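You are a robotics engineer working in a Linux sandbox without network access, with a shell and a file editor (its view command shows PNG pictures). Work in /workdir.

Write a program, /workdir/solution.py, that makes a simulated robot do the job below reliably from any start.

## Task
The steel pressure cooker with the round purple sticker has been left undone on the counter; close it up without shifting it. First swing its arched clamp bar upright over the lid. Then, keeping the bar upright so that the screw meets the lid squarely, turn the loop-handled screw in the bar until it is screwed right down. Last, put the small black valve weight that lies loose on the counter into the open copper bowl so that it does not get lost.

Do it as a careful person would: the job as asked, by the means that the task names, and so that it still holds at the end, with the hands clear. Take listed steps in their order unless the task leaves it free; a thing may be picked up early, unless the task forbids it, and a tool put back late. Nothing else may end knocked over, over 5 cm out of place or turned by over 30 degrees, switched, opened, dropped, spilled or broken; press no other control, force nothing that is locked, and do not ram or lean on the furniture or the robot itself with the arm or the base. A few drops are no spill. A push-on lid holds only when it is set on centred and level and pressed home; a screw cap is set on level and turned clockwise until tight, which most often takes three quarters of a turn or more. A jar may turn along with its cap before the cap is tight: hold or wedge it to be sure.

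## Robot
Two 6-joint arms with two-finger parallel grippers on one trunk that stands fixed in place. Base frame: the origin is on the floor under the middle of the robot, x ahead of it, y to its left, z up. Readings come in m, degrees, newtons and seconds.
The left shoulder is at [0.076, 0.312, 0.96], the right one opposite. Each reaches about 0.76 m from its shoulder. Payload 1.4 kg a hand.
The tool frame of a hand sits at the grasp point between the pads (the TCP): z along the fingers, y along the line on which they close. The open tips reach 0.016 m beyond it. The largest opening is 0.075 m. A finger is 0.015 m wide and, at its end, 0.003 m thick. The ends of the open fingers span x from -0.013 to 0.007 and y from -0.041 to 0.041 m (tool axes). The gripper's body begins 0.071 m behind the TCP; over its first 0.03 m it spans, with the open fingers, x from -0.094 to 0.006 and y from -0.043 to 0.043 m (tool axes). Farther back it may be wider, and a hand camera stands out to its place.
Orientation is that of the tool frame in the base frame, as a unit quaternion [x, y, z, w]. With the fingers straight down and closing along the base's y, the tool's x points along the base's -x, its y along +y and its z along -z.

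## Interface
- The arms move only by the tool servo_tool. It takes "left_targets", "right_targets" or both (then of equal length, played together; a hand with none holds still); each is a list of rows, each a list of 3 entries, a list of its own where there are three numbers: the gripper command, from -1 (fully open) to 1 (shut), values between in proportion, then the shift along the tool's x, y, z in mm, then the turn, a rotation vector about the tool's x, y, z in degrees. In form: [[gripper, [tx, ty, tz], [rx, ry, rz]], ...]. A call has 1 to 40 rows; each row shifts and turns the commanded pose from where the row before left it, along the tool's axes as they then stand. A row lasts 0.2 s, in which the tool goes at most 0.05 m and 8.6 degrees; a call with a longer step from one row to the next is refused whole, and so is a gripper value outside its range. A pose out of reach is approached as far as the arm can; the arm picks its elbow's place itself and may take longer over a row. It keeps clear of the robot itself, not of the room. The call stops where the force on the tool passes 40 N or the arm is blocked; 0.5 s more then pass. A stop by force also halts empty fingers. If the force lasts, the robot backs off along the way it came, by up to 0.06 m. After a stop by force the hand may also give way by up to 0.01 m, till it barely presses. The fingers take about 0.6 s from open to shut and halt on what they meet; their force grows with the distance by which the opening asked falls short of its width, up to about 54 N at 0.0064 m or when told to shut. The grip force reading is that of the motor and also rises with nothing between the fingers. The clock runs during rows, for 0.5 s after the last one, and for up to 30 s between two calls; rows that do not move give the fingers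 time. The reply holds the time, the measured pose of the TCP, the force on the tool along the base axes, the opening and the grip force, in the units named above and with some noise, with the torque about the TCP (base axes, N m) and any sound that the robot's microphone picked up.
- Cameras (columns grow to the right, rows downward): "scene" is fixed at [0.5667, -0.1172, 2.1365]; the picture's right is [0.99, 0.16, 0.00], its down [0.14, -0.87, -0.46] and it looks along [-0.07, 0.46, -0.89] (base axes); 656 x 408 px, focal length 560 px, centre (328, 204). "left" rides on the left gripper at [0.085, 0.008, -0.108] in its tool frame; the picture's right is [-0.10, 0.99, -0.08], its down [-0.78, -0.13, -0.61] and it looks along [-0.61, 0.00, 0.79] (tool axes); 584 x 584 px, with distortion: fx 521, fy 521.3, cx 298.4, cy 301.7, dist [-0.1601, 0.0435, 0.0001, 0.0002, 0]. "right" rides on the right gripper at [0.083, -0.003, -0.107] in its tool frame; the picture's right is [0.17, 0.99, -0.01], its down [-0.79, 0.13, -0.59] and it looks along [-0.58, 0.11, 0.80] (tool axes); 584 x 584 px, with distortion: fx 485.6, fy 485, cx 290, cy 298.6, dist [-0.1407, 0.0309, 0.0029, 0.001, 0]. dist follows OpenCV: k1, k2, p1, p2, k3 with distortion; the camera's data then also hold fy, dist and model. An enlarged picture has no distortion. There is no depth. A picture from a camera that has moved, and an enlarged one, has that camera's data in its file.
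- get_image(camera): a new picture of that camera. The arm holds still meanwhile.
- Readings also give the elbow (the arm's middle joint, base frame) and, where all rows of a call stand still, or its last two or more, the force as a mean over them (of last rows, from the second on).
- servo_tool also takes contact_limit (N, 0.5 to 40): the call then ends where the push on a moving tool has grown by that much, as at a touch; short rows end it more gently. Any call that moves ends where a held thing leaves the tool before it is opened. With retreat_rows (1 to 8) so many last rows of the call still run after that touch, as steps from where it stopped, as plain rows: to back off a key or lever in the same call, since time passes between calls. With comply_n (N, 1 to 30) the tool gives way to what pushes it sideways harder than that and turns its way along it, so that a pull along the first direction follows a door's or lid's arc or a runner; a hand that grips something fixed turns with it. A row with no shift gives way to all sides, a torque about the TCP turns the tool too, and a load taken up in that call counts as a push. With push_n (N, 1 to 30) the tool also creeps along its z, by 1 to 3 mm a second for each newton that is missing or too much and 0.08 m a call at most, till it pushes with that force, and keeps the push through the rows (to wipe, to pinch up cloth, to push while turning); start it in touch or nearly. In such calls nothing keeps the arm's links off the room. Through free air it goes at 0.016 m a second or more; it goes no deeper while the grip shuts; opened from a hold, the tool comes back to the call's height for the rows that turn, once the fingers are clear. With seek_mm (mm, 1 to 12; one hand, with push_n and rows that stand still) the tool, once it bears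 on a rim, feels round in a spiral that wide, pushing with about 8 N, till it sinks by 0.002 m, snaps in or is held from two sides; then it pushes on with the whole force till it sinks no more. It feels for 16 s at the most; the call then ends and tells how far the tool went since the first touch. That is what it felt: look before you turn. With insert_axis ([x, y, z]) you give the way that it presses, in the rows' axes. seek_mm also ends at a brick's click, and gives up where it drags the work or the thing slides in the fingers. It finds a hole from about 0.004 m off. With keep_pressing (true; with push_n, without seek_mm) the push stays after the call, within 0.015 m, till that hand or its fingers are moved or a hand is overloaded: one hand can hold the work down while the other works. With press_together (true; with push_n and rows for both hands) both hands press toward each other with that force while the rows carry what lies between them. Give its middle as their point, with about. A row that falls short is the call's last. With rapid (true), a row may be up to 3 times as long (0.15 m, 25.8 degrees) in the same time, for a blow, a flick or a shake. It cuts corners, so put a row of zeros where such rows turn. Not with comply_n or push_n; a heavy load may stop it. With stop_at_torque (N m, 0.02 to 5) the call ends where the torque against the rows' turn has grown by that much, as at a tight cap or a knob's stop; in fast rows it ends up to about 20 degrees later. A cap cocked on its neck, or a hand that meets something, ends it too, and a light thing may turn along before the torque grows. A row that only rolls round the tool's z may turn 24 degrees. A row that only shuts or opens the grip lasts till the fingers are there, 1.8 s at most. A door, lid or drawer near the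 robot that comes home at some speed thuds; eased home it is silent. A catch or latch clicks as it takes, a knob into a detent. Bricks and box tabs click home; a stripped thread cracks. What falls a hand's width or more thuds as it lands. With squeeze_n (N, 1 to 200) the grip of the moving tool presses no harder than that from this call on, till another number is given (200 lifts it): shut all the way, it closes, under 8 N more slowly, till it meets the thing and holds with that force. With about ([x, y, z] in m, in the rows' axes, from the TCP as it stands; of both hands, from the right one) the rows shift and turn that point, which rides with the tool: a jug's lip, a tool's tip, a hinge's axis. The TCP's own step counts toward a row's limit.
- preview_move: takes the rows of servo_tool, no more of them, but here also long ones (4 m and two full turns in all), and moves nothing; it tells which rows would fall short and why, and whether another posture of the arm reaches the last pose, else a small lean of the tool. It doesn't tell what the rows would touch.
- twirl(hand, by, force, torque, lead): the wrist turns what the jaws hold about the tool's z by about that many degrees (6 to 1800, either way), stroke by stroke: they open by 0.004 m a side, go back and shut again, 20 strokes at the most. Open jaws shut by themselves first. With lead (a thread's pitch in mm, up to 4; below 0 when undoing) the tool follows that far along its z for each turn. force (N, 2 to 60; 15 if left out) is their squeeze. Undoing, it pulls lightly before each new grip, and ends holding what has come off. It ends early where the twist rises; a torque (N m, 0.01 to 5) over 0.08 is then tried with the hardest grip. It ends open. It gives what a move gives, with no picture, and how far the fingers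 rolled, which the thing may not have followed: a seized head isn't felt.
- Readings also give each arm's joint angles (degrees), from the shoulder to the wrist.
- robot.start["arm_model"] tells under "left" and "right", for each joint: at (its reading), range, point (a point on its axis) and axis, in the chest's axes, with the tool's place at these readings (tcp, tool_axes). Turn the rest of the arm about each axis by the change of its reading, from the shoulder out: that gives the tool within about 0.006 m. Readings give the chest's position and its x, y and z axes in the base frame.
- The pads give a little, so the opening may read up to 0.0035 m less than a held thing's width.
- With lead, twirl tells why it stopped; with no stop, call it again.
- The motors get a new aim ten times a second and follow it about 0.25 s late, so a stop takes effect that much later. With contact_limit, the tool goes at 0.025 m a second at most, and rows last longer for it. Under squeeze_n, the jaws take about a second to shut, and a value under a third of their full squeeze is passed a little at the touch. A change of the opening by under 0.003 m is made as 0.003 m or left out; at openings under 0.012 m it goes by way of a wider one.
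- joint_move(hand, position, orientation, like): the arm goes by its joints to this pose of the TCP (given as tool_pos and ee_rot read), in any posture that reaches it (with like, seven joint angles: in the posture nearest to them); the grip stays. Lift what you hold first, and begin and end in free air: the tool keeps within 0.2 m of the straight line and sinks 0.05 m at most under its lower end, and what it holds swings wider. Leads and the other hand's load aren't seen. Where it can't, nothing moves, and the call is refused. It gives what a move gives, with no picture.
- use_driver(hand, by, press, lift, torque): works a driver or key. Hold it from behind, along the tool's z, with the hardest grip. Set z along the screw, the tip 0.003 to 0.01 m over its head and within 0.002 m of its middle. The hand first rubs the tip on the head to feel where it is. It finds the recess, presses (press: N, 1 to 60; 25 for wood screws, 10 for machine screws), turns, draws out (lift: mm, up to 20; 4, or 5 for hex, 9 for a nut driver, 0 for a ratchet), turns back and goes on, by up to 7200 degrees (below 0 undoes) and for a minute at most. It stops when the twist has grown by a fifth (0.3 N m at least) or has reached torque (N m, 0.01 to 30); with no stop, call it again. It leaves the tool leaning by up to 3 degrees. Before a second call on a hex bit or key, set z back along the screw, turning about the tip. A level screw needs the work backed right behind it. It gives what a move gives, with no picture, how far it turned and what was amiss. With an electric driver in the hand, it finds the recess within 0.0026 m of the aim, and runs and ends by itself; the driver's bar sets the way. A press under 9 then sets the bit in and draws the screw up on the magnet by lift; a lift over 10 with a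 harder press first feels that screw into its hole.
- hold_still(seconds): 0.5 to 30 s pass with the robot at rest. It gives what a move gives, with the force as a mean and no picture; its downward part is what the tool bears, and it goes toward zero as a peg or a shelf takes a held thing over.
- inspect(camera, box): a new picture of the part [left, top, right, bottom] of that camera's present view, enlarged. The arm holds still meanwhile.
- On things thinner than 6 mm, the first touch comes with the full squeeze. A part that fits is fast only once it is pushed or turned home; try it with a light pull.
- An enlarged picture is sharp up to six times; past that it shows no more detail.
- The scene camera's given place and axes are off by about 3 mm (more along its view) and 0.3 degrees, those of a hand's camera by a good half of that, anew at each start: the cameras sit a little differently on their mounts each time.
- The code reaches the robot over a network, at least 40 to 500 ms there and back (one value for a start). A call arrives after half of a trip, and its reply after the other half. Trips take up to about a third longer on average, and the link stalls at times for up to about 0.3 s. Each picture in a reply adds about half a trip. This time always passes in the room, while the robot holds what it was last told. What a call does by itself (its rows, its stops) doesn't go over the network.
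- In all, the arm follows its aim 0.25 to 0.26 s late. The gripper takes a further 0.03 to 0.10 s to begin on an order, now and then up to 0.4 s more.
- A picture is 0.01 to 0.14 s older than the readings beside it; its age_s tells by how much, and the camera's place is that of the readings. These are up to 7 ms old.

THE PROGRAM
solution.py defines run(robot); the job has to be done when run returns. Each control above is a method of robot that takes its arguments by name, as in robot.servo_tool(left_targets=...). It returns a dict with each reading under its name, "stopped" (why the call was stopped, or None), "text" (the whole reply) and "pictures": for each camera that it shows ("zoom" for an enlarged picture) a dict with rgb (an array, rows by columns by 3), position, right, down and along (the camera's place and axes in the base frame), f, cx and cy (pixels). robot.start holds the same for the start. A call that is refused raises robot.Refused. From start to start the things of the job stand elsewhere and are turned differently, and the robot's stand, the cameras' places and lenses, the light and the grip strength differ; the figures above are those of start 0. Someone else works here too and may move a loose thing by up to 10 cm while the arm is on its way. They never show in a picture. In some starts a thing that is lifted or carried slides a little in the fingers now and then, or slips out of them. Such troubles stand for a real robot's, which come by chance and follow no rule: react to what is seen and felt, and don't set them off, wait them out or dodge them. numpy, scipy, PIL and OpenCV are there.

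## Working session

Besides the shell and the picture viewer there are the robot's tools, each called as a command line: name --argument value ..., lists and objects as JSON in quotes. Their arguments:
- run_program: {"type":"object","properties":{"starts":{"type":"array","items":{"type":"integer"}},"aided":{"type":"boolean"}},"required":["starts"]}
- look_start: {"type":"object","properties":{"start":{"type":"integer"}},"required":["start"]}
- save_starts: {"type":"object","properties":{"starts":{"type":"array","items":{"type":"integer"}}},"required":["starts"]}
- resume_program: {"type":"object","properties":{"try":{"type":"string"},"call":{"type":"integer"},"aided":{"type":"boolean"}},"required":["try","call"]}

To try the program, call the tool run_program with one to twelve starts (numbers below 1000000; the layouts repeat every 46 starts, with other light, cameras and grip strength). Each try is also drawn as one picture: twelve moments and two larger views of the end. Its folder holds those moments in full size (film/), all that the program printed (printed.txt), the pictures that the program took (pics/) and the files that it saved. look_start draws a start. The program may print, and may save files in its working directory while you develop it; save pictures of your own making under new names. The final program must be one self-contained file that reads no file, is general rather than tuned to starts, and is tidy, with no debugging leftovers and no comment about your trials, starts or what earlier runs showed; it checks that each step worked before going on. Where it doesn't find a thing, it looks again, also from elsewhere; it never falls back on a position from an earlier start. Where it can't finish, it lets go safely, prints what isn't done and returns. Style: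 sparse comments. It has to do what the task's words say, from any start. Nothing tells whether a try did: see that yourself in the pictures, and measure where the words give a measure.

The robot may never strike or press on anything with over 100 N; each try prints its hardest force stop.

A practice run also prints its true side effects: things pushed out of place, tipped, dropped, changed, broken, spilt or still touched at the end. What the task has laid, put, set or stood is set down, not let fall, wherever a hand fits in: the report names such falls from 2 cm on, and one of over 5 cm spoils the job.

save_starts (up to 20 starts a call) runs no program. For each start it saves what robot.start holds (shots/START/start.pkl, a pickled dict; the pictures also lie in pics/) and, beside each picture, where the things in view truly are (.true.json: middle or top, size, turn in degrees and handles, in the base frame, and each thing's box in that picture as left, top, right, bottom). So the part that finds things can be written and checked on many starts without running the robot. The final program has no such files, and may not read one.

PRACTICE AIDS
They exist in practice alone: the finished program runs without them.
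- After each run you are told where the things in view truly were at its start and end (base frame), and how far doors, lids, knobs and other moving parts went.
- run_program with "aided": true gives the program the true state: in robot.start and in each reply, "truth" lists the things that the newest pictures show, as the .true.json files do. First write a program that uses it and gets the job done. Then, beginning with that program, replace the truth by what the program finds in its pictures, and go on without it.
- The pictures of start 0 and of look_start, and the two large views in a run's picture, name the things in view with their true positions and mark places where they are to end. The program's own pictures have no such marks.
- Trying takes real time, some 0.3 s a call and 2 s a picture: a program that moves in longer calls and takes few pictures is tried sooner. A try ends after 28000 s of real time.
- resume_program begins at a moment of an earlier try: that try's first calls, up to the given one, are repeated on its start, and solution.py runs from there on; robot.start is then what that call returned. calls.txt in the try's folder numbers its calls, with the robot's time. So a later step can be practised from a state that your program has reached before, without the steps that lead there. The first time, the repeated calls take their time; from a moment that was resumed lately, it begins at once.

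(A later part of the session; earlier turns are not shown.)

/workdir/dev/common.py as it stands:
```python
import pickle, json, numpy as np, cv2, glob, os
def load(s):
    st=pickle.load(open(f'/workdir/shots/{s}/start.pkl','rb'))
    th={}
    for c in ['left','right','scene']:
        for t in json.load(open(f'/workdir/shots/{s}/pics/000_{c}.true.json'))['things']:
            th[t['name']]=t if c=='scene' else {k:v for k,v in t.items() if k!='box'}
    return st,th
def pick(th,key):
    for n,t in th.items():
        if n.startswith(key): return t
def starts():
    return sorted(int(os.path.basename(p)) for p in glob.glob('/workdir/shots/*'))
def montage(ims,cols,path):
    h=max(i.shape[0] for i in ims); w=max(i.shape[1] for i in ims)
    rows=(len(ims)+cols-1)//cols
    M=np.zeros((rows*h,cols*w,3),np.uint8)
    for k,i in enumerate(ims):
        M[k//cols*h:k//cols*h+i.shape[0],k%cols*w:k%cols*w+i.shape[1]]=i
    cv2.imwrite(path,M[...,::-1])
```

View /workdir/tmp/m0.png

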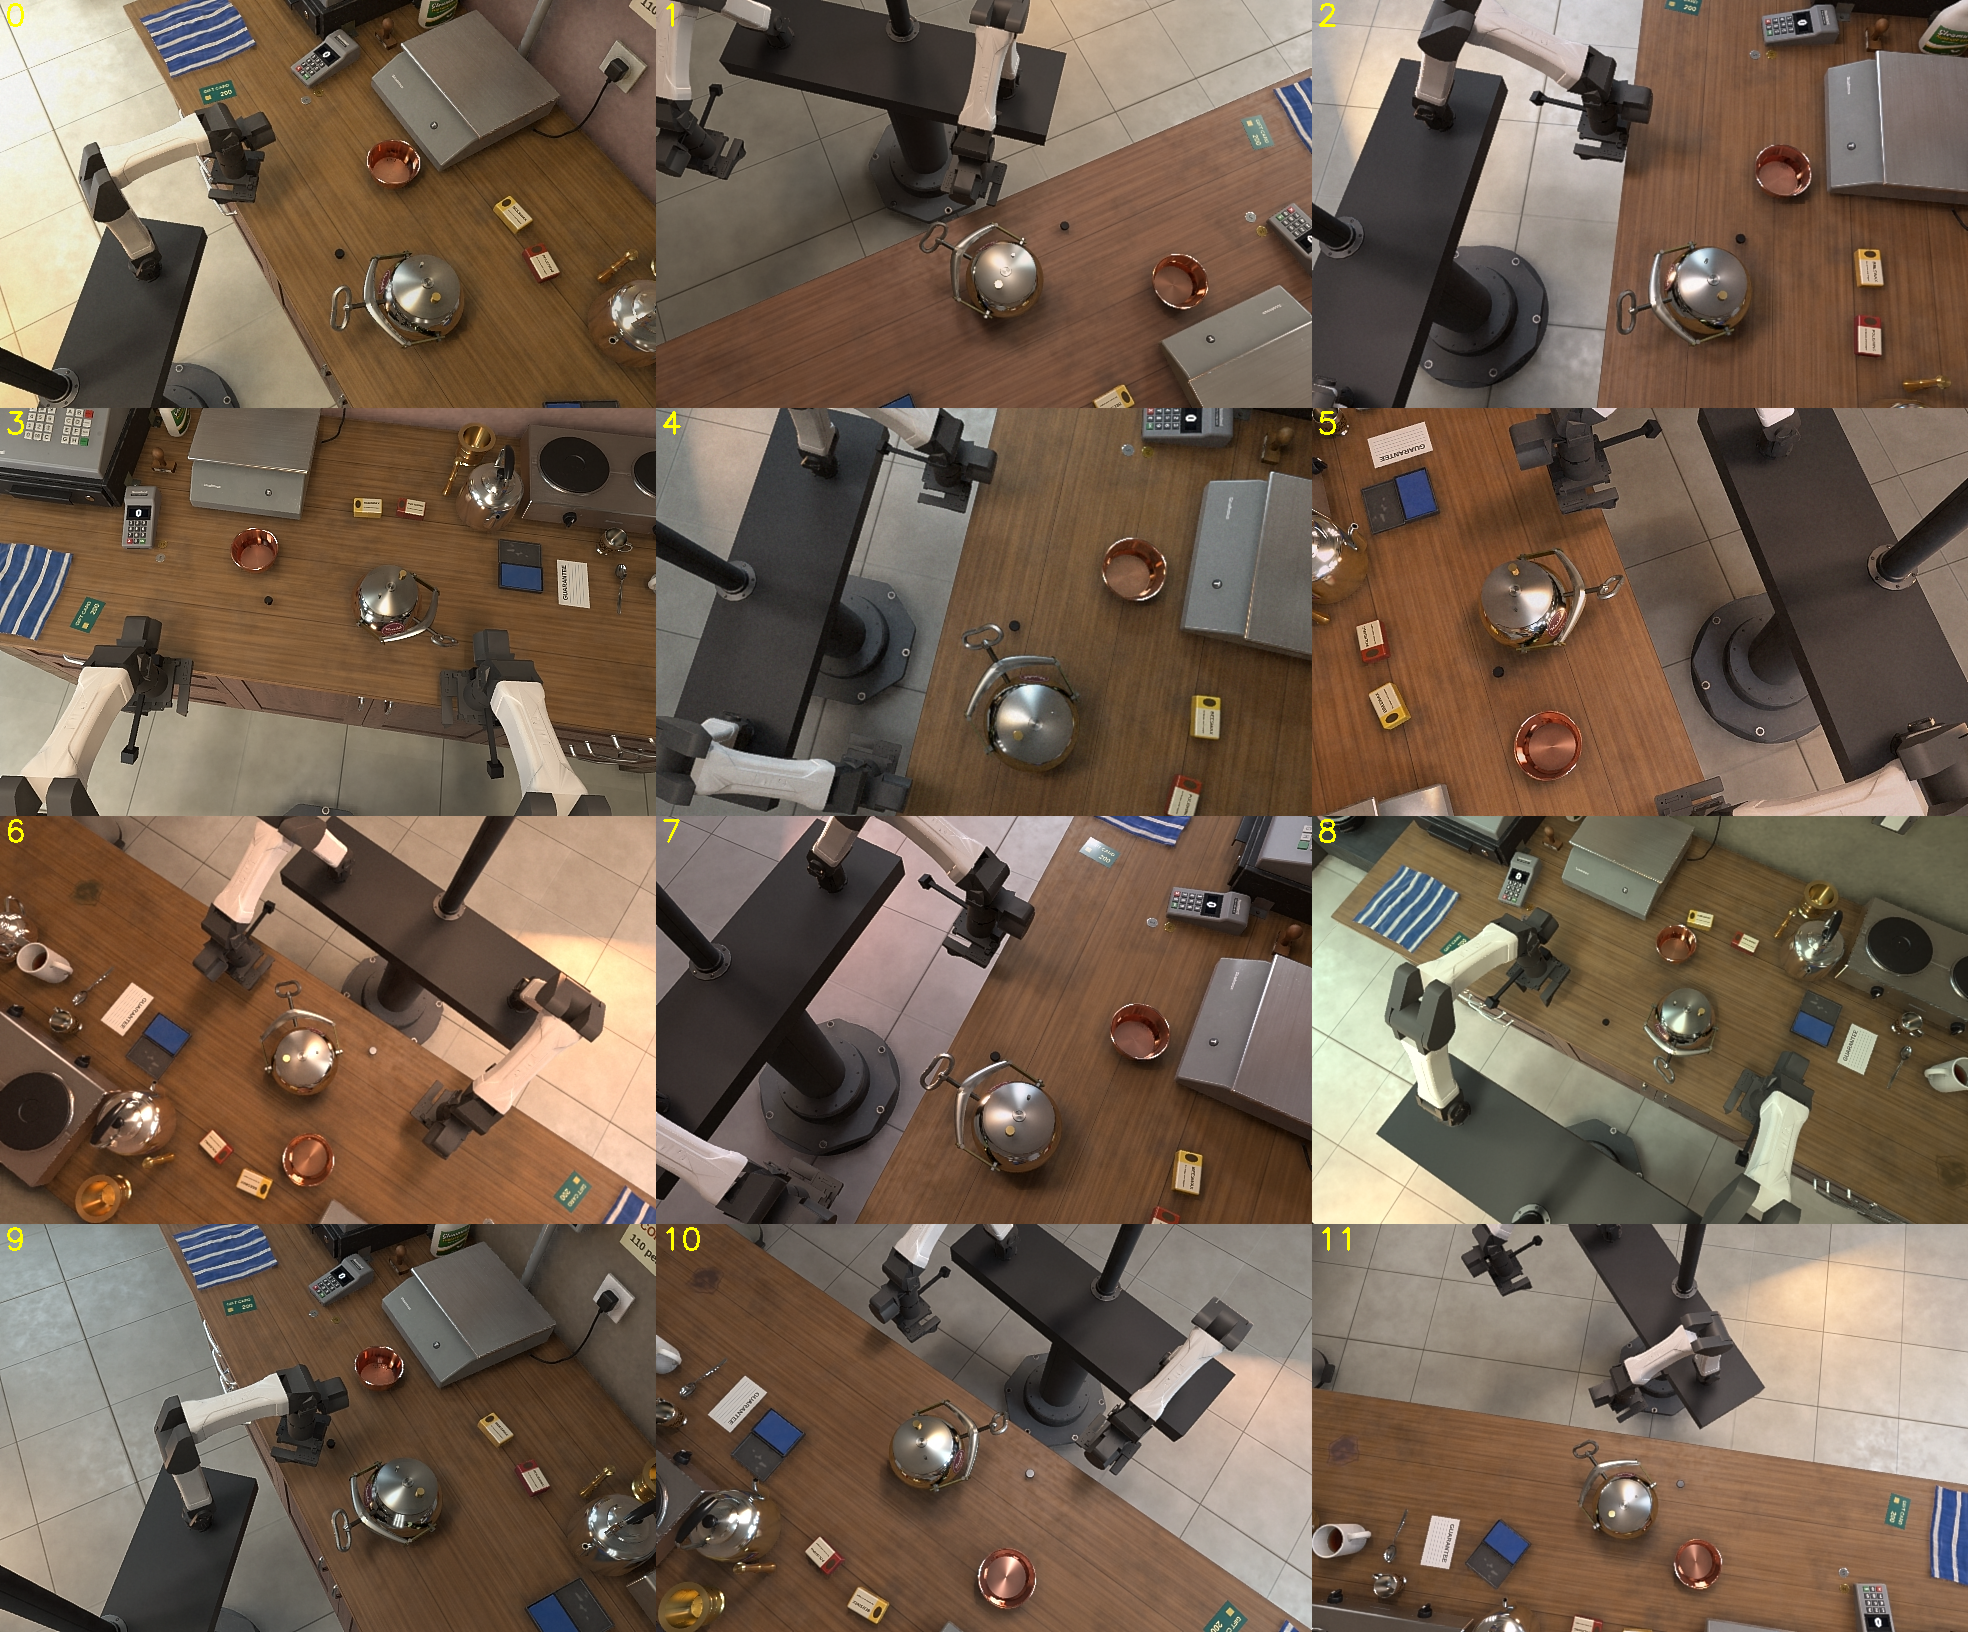

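View /workdir/tmp/m12.png

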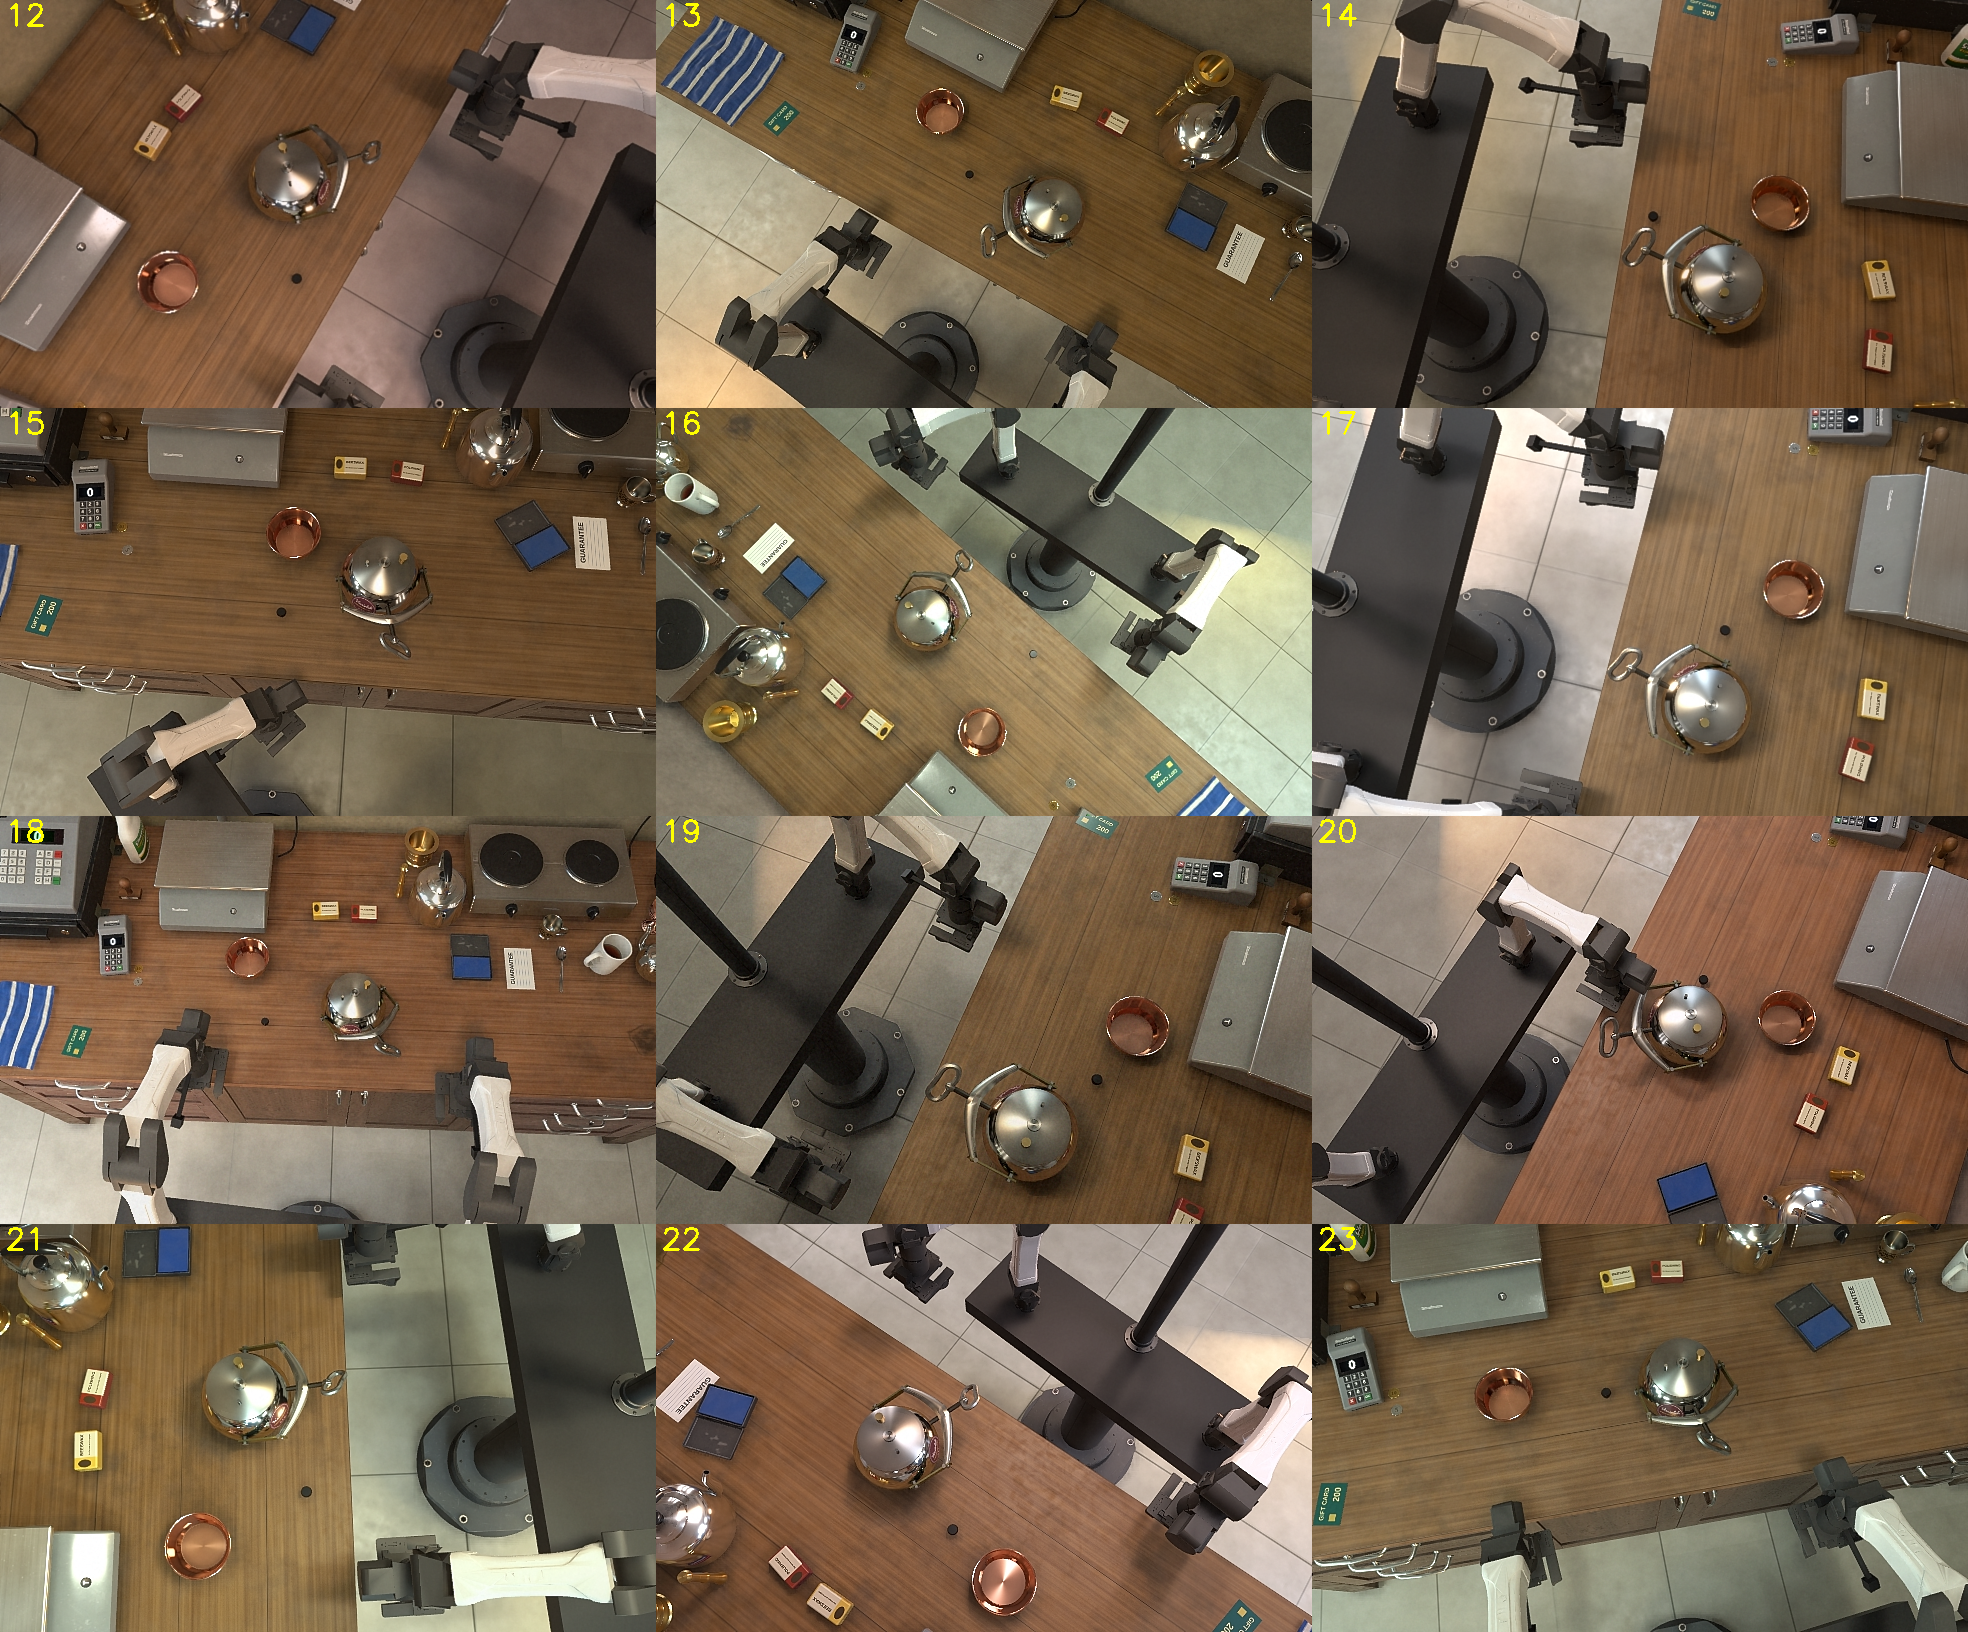

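View /workdir/tmp/m24.png

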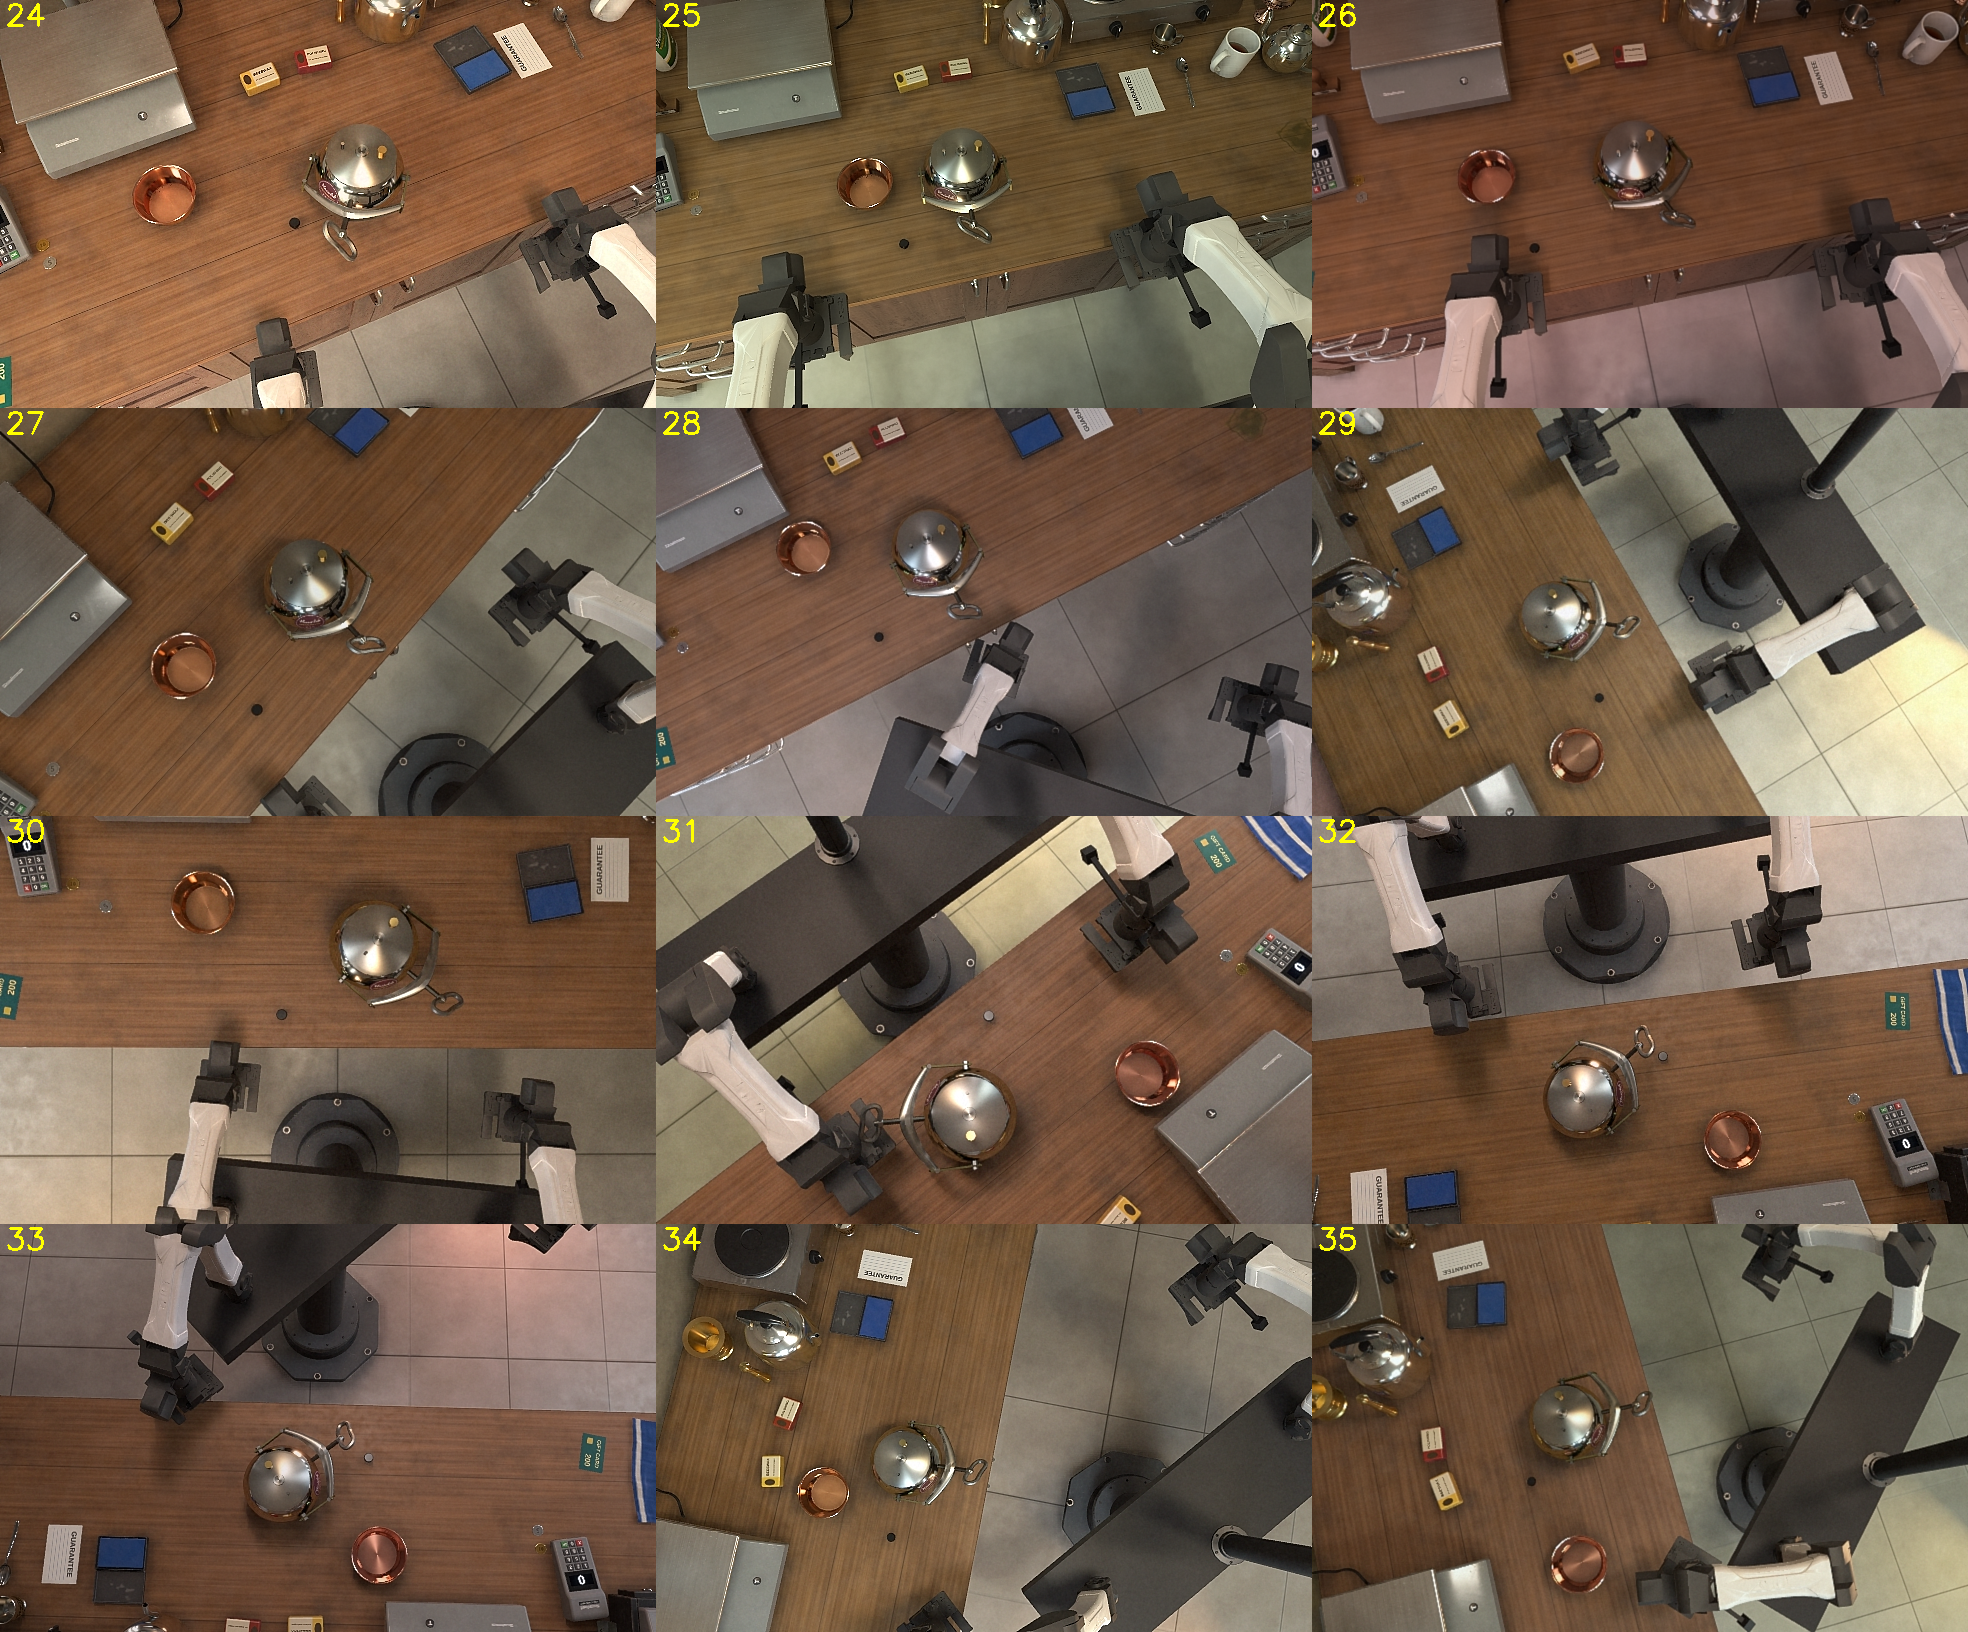

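View /workdir/tmp/m36.png

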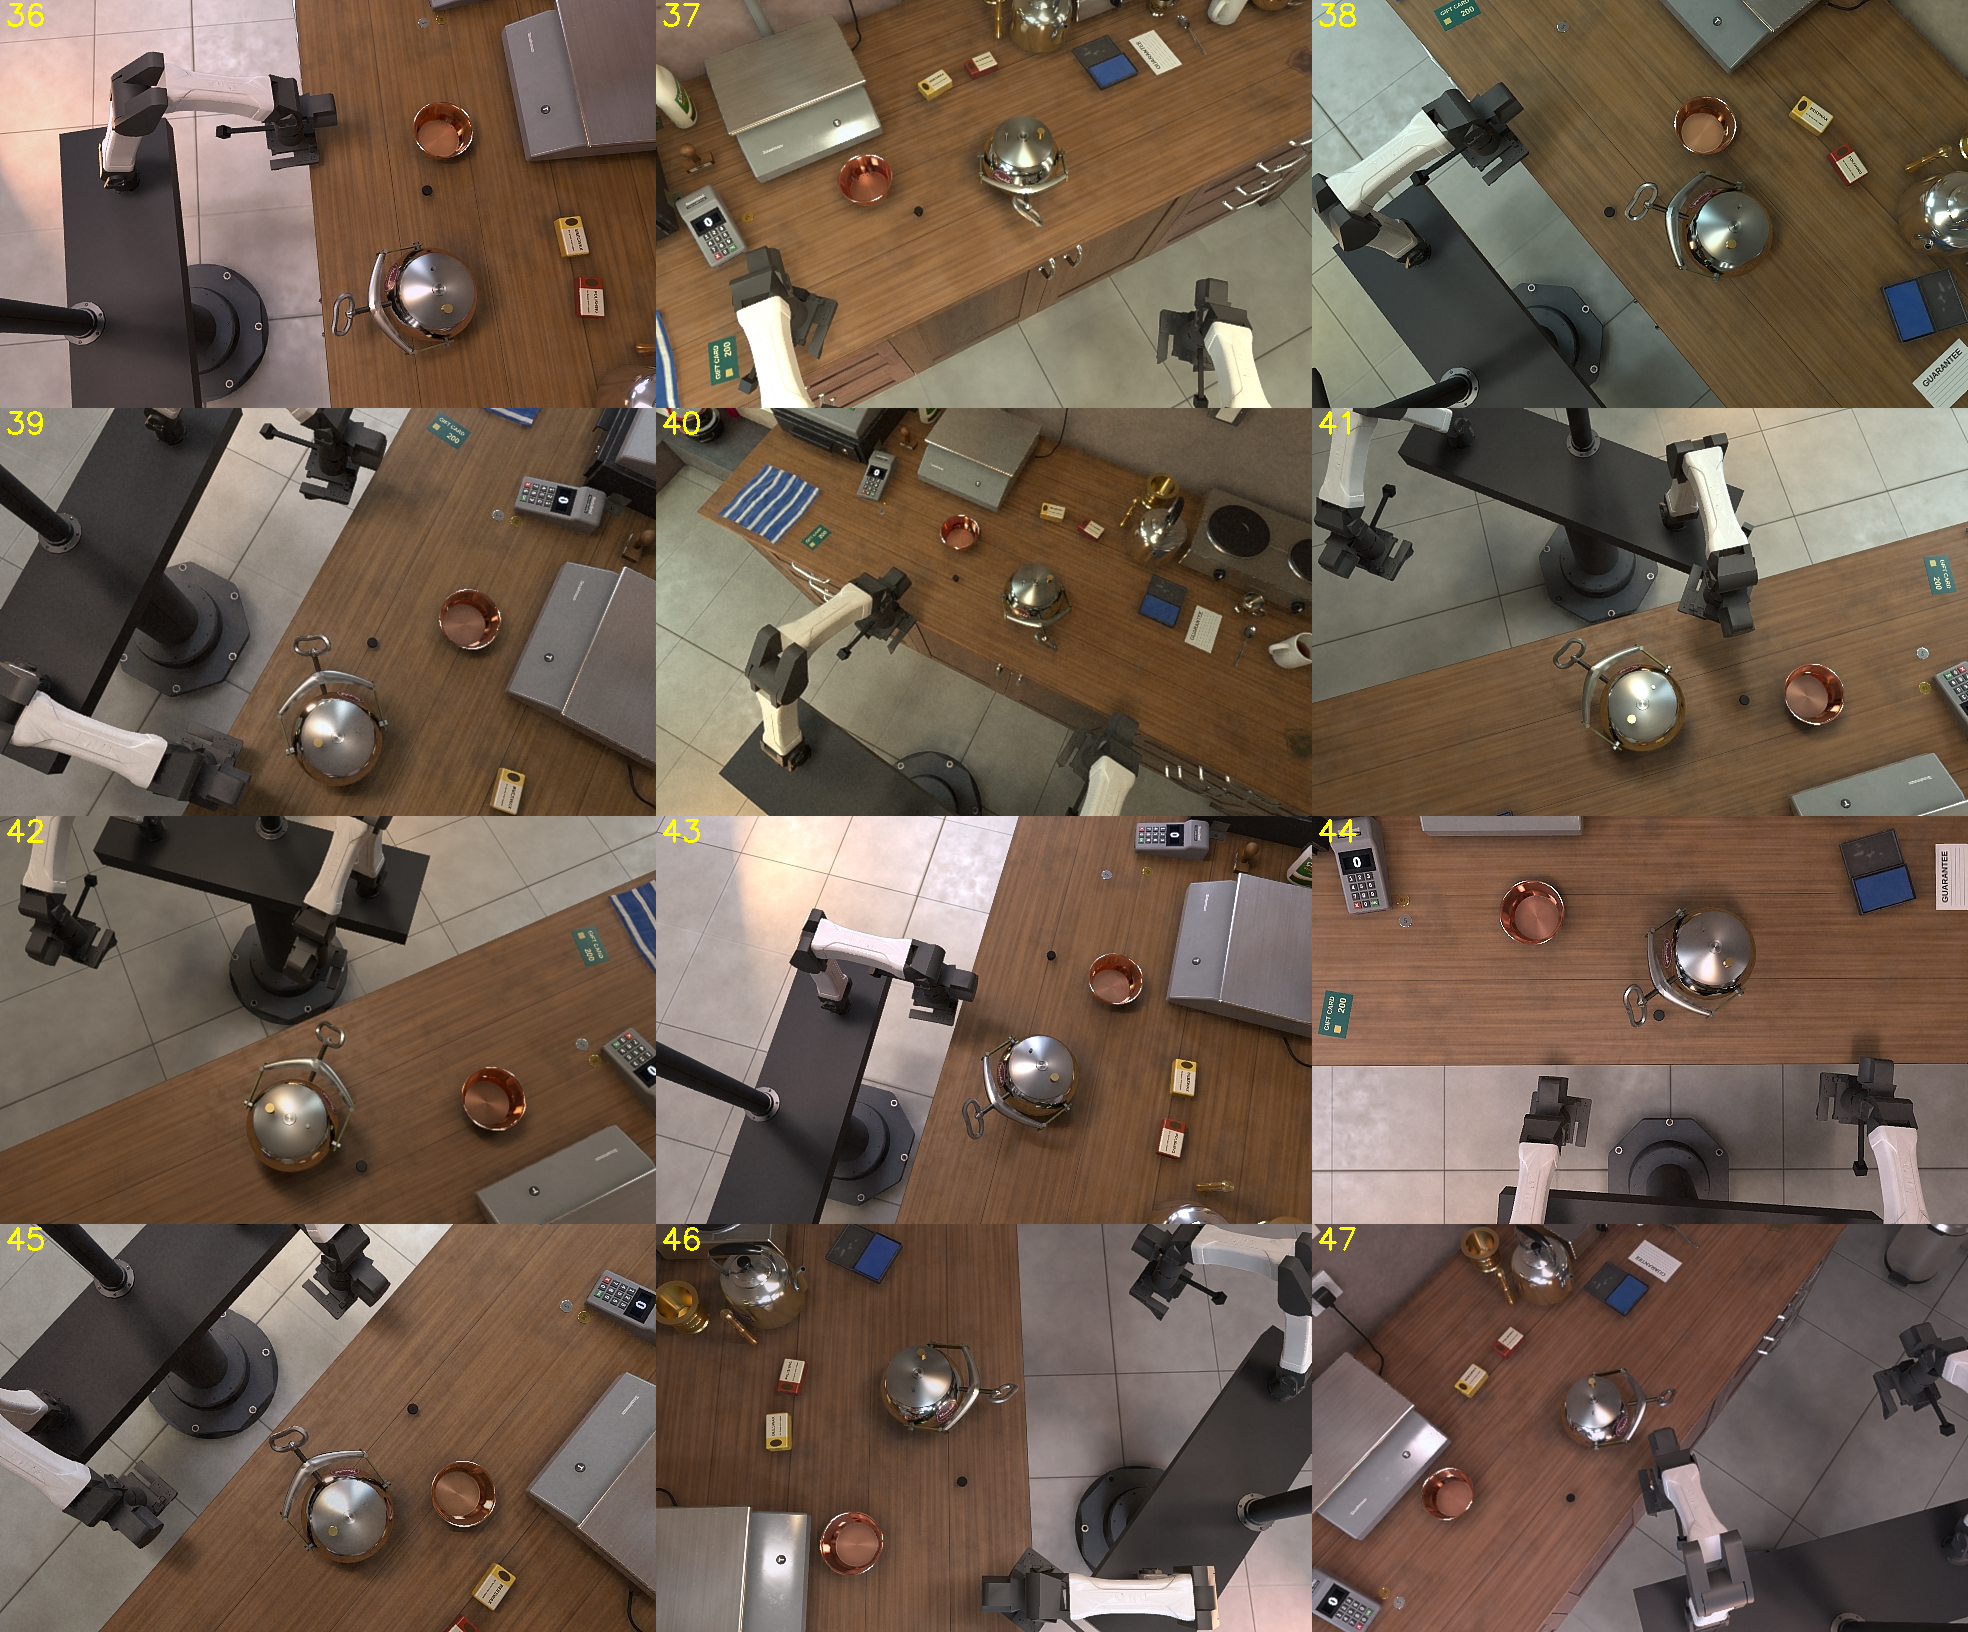

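```bash
cd /workdir; cat > solution.py <<'E'
import numpy as np, pickle
def run(robot):
    st=robot.start
    print(st.keys()); print(st['truth'])
    tr=st['truth']
    things=tr if isinstance(tr,list) else sum([v['things'] if isinstance(v,dict) else v for v in tr.values()],[])
    cam=st['pictures']['scene']
    def px(p):
        d=np.array(p)-cam['position']; z=d@cam['along']
        return cam['cx']+cam['f']*(d@cam['right'])/z, cam['cy']+cam['f']*(d@cam['down'])/z, cam['f']/z
    out={}
    for key,r in [('yoke',0.19),('clamp screw',0.08),('pressure cooker valve',0.05),('copper',0.09)]:
        t=[t for t in things if t['name'].startswith(key)][0]
        u,v,k=px(t['centre'])
        z=robot.inspect(camera='scene',box=[int(u-r*k),int(v-r*k),int(u+r*k),int(v+r*k)])
        p=z['pictures']['zoom']
        print(z['text'],{a:(b.shape if a=='rgb' else b) for a,b in p.items()})
        out[key]=p
    pickle.dump(out,open('zoom.pkl','wb'))
    print(robot.preview_move(left_targets=[[-1,[0,0,-200],[0,0,0]],[-1,[-300,0,0],[0,0,0]]])['text'])
E
```

```text
(no output)
```

run_program --starts '[0,4]' --aided true

```text
start 0: the program ran to its end; ended at 1 s after 5 calls; force stops 0; side effects: none; picture: runs/005_start0/film.png
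truly, at the start (base frame, m): yoke of the sixth steel pressure cooker from the l middle [0.619, 0.235, 1.083], turned to 70.0 degrees (shut 0.0, open 70.0); clamp screw of the sixth steel pressure cooker fro middle [0.546, 0.201, 1.112], turned to 1023.1 degrees (shut 0.0, open 1080.0); pressure cooker valve weight middle [0.519, 0.372, 0.962], turned 104.0 degrees; copper weighing bowl middle [0.612, 0.61, 0.978], turned -168.0 degrees; gift card middle [0.127, 0.785, 0.952], turned 29.0 degrees; coin middle [0.365, 0.795, 0.953], turned 129.0 degrees; coin middle [0.395, 0.826, 0.953], turned -51.0 degrees; clamp spindle of the sixth steel pressure cooker f middle [0.593, 0.223, 1.093], slid to 0.015 (shut 0.0, open 0.017)
truly, at the end (base frame, m): yoke of the sixth steel pressure cooker from the l middle [0.619, 0.235, 1.083], turned to 70.0 degrees (shut 0.0, open 70.0); clamp screw of the sixth steel pressure cooker fro middle [0.546, 0.201, 1.112], turned to 1023.1 degrees (shut 0.0, open 1080.0); pressure cooker valve weight middle [0.519, 0.372, 0.962], turned 104.0 degrees; copper weighing bowl middle [0.612, 0.61, 0.978], turned -168.0 degrees; gift card middle [0.127, 0.785, 0.952], turned 29.0 degrees; coin middle [0.365, 0.795, 0.953], turned 129.0 degrees; coin middle [0.395, 0.826, 0.953], turned -51.0 degrees; clamp spindle of the sixth steel pressure cooker f middle [0.593, 0.223, 1.093], slid to 0.015 (shut 0.0, open 0.017)
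truly, parts that move: yoke of the sixth steel pressure cooker from the l turns from 0 (shut) to 70 (open) degrees: 70 at the start, 70 to 70 on the way, 70 at the end; clamp screw of the sixth steel pressure cooker fro turns from 0 (shut) to 1080 (open) degrees: 1023.1 at the start, 1023.1 to 1023.1 on the way, 1023.1 at the end; clamp spindle of the sixth steel pressure cooker f slides from 0 (shut) to 17 (open) mm: 15 at the start, 15 to 15 on the way, 15 at the end
teel pressure cooker fro', 'centre': [0.546, 0.201, 1.112], 'handles': [[0.533, 0.195, 1.117]], 'moves': 'turns', 'axis': [-0.85, -0.4, 0.34], 'pivot': [0.56, 0.208, 1.106], 'now': 1023.1, 'shut_open': [0.0, 1080.0]}, {'name': 'pressure cooker valve weight', 'centre': [0.519, 0.372, 0.962], 'size': [0.022, 0.022, 0.02], 'yaw': 104.0, 'tilt': 0, 'foot_top_z': [0.952, 0.972]}, {'name': 'copper weighing bowl', 'centre': [0.612, 0.61, 0.978], 'size': [0.127, 0.121, 0.053], 'yaw': -168.0, 'tilt': 0, 'foot_top_z': [0.952, 1.005]}, {'name': 'gift card', 'centre': [0.127, 0.785, 0.952], 'size': [0.091, 0.057, 0.001], 'yaw': 29.0, 'tilt': 0, 'foot_top_z': [0.952, 0.953]}, {'name': 'coin', 'centre': [0.365, 0.795, 0.953], 'size': [0.026, 0.026, 0.002], 'yaw': 129.0, 'tilt': 180, 'foot_top_z': [0.952, 0.954]}, {'name': 'coin', 'centre': [0.395, 0.826, 0.953], 'size': [0.026, 0.026, 0.002], 'yaw': -51.0, 'tilt': 0, 'foot_top_z': [0.952, 0.954]}, {'name': 'clamp spindle of the sixth steel pressure cooker f', 'centre': [0.593, 0.223, 1.093], 'moves': 'slides', 'axis': [-0.85, -0.4, 0.34], 'now': 0.015, 'shut_open': [0.0, 0.017]}]
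2.08 times; it has an f, cx and cy of its own {'position': array([ 0.5667, -0.1172,  2.1365]), 'right': array([0.987, 0.161, 0.   ]), 'down': array([ 0.1426, -0.8745, -0.4636]), 'along': array([-0.0746,  0.4576, -0.886 ]), 'f': 1166.7, 'cx': 212.5, 'cy': 4.2, 'age_s': 0.08, 'rgb': (408, 656, 3)}
4.80 times; it has an f, cx and cy of its own {'position': array([ 0.5667, -0.1172,  2.1365]), 'right': array([0.987, 0.161, 0.   ]), 'down': array([ 0.1426, -0.8745, -0.4636]), 'along': array([-0.0746,  0.4576, -0.886 ]), 'f': 2690.3, 'cx': 253.6, 'cy': -288.0, 'age_s': 0.09, 'rgb': (408, 656, 3)}
9.27 times; it has an f, cx and cy of its own {'position': array([ 0.5667, -0.1172,  2.1365]), 'right': array([0.987, 0.161, 0.   ]), 'down': array([ 0.1426, -0.8745, -0.4636]), 'along': array([-0.0746,  0.4576, -0.886 ]), 'f': 5197.2, 'cx': 202.8, 'cy': -241.1, 'age_s': 0.09, 'rgb': (408, 656, 3)}
5.44 times; it has an f, cx and cy of its own {'position': array([ 0.5667, -0.1172,  2.1365]), 'right': array([0.987, 0.161, 0.   ]), 'down': array([ 0.1426, -0.8745, -0.4636]), 'along': array([-0.0746,  0.4576, -0.886 ]), 'f': 3049.0, 'cx': -33.8, 'cy': 413.4, 'age_s': 0.09, 'rgb': (408, 656, 3)}
left hand would fall short: row 1, 2 (row 1: joint 4 at its end (1 is at the shoulder); short by 0.2 m and 0.0 degrees; no clear posture reaches the last pose from here)

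start 4: the program ran to its end; ended at 1 s after 5 calls; force stops 0; side effects: none; picture: runs/005_start4/film.png
truly, at the start (base frame, m): yoke of the sixth steel pressure cooker from the l middle [0.559, -0.075, 1.056], turned to 70.0 degrees (shut 0.0, open 70.0); clamp screw of the sixth steel pressure cooker fro middle [0.503, -0.019, 1.084], turned to 1023.1 degrees (shut 0.0, open 1080.0); pressure cooker valve weight middle [0.553, 0.037, 0.938], turned 75.0 degrees; copper weighing bowl middle [0.749, 0.194, 0.954], turned -3.0 degrees; steel pressure cooker middle [0.621, -0.136, 1.001], turned -135.0 degrees; clamp spindle of the sixth steel pressure cooker f middle [0.539, -0.055, 1.066], slid to 0.0146 (shut 0.0, open 0.017); pressure cooker lid middle [0.621, -0.136, 1.093], turned -135.0 degrees; right stock cupboard door middle [0.472, -0.4, 0.527], turned to 0.0 degrees (shut 0.0, open 108.0); coin middle [0.696, 0.458, 0.93], turned -89.0 degrees
truly, at the end (base frame, m): yoke of the sixth steel pressure cooker from the l middle [0.559, -0.075, 1.056], turned to 70.0 degrees (shut 0.0, open 70.0); clamp screw of the sixth steel pressure cooker fro middle [0.503, -0.019, 1.084], turned to 1023.1 degrees (shut 0.0, open 1080.0); pressure cooker valve weight middle [0.553, 0.037, 0.938], turned 75.0 degrees; copper weighing bowl middle [0.749, 0.194, 0.954], turned -3.0 degrees; steel pressure cooker middle [0.621, -0.136, 1.001], turned -135.0 degrees; clamp spindle of the sixth steel pressure cooker f middle [0.539, -0.055, 1.066], slid to 0.0146 (shut 0.0, open 0.017); pressure cooker lid middle [0.621, -0.136, 1.093], turned -135.0 degrees; right stock cupboard door middle [0.472, -0.4, 0.527], turned to 0.0 degrees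 (shut 0.0, open 108.0); coin middle [0.696, 0.458, 0.93], turned -89.0 degrees
truly, parts that move: yoke of the sixth steel pressure cooker from the l turns from 0 (shut) to 70 (open) degrees: 70 at the start, 70 to 70 on the way, 70 at the end; clamp screw of the sixth steel pressure cooker fro turns from 0 (shut) to 1080 (open) degrees: 1023.1 at the start, 1023.1 to 1023.1 on the way, 1023.1 at the end; clamp spindle of the sixth steel pressure cooker f slides from 0 (shut) to 17 (open) mm: 14.6 at the start, 14.6 to 14.6 on the way, 14.6 at the end; right stock cupboard door turns from 0 (shut) to 108 (open) degrees: 0 at the start, 0 to 0 on the way, 0 at the end
e': [0.553, 0.037, 0.938], 'size': [0.022, 0.022, 0.02], 'yaw': 75.0, 'tilt': 0, 'foot_top_z': [0.929, 0.948]}, {'name': 'copper weighing bowl', 'centre': [0.749, 0.194, 0.954], 'size': [0.124, 0.118, 0.052], 'yaw': -3.0, 'tilt': 0, 'foot_top_z': [0.929, 0.98]}, {'name': 'steel pressure cooker', 'centre': [0.621, -0.136, 1.001], 'size': [0.192, 0.162, 0.145], 'yaw': -135.0, 'tilt': 0, 'foot_top_z': [0.929, 1.073]}, {'name': 'clamp spindle of the sixth steel pressure cooker f', 'centre': [0.539, -0.055, 1.066], 'moves': 'slides', 'axis': [-0.67, 0.66, 0.34], 'now': 0.0146, 'shut_open': [0.0, 0.017]}, {'name': 'pressure cooker lid', 'centre': [0.621, -0.136, 1.093], 'size': [0.127, 0.127, 0.046], 'yaw': -135.0, 'tilt': 0, 'foot_top_z': [1.07, 1.117]}, {'name': 'right stock cupboard door', 'centre': [0.472, -0.4, 0.527], 'handles': [[0.418, -0.207, 0.771]], 'moves': 'turns', 'axis': [0.0, 0.0, 1.0], 'pivot': [0.466, -0.631, 0.526], 'now': 0.0, 'shut_open': [0.0, 108.0]}, {'name': 'coin', 'centre': [0.696, 0.458, 0.93], 'size': [0.025, 0.025, 0.002], 'yaw': -89.0, 'tilt': 0, 'foot_top_z': [0.929, 0.931]}]
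1.84 times; it has an f, cx and cy of its own {'position': array([ 0.5389, -0.1406,  2.0213]), 'right': array([0.9687, 0.2484, 0.    ]), 'down': array([ 0.2441, -0.9521, -0.184 ]), 'along': array([-0.0457,  0.1783, -0.9829]), 'f': 1030.1, 'cx': 291.2, 'cy': 75.4, 'age_s': 0.112, 'rgb': (408, 656, 3)}
4.29 times; it has an f, cx and cy of its own {'position': array([ 0.5389, -0.1406,  2.0213]), 'right': array([0.9687, 0.2484, 0.    ]), 'down': array([ 0.2441, -0.9521, -0.184 ]), 'along': array([-0.0457,  0.1783, -0.9829]), 'f': 2407.1, 'cx': 343.0, 'cy': 85.9, 'age_s': 0.089, 'rgb': (408, 656, 3)}
8.00 times; it has an f, cx and cy of its own {'position': array([ 0.5389, -0.1406,  2.0213]), 'right': array([0.9687, 0.2484, 0.    ]), 'down': array([ 0.2441, -0.9521, -0.184 ]), 'along': array([-0.0457,  0.1783, -0.9829]), 'f': 4483.9, 'cx': 96.0, 'cy': 72.0, 'age_s': 0.086, 'rgb': (408, 656, 3)}
4.43 times; it has an f, cx and cy of its own {'position': array([ 0.5389, -0.1406,  2.0213]), 'right': array([0.9687, 0.2484, 0.    ]), 'down': array([ 0.2441, -0.9521, -0.184 ]), 'along': array([-0.0457,  0.1783, -0.9829]), 'f': 2485.6, 'cx': -319.5, 'cy': 368.1, 'age_s': 0.063, 'rgb': (408, 656, 3)}
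left hand would fall short: row 1, 2 (row 1: joint 4 at its end (1 is at the shoulder); short by 0.051 m and 0.0 degrees; no clear posture reaches the last pose from here)
```

```bash
cd /workdir; ls runs/005_start0 runs/005_start0/*/; cat runs/005_start0/calls.txt; cd dev; python3 -c "
from common import *
ims=[]
for s in (0,4):
    z=pickle.load(open(f'/workdir/runs/005_start{s}/zoom.pkl','rb'))
    ims+= [p['rgb'] for p in z.values()]
montage([ims[i] for i in (0,1,2,4,5,7)],3,'/workdir/tmp/a.png')
"
```

```text
runs/005_start0:
calls.txt
film
film.png
pics
printed.txt
solution.py
zoom.pkl

runs/005_start0/film/:
00_0s.png
01_0s.png
02_0s.png
03_0s.png
04_0s.png
05_0s.png
06_1s.png
07_1s.png
08_1s.png
09_1s.png
10_1s.png
11_1s.png

runs/005_start0/pics/:
000_left.json
000_left.png
000_right.json
000_right.png
000_scene.json
000_scene.png
001_zoom.json
001_zoom.png
002_zoom.json
002_zoom.png
003_zoom.json
003_zoom.png
004_zoom.json
004_zoom.png
1 0.1 s inspect
2 0.2 s inspect
3 0.3 s inspect
4 0.4 s inspect
5 0.5 s preview_move
```

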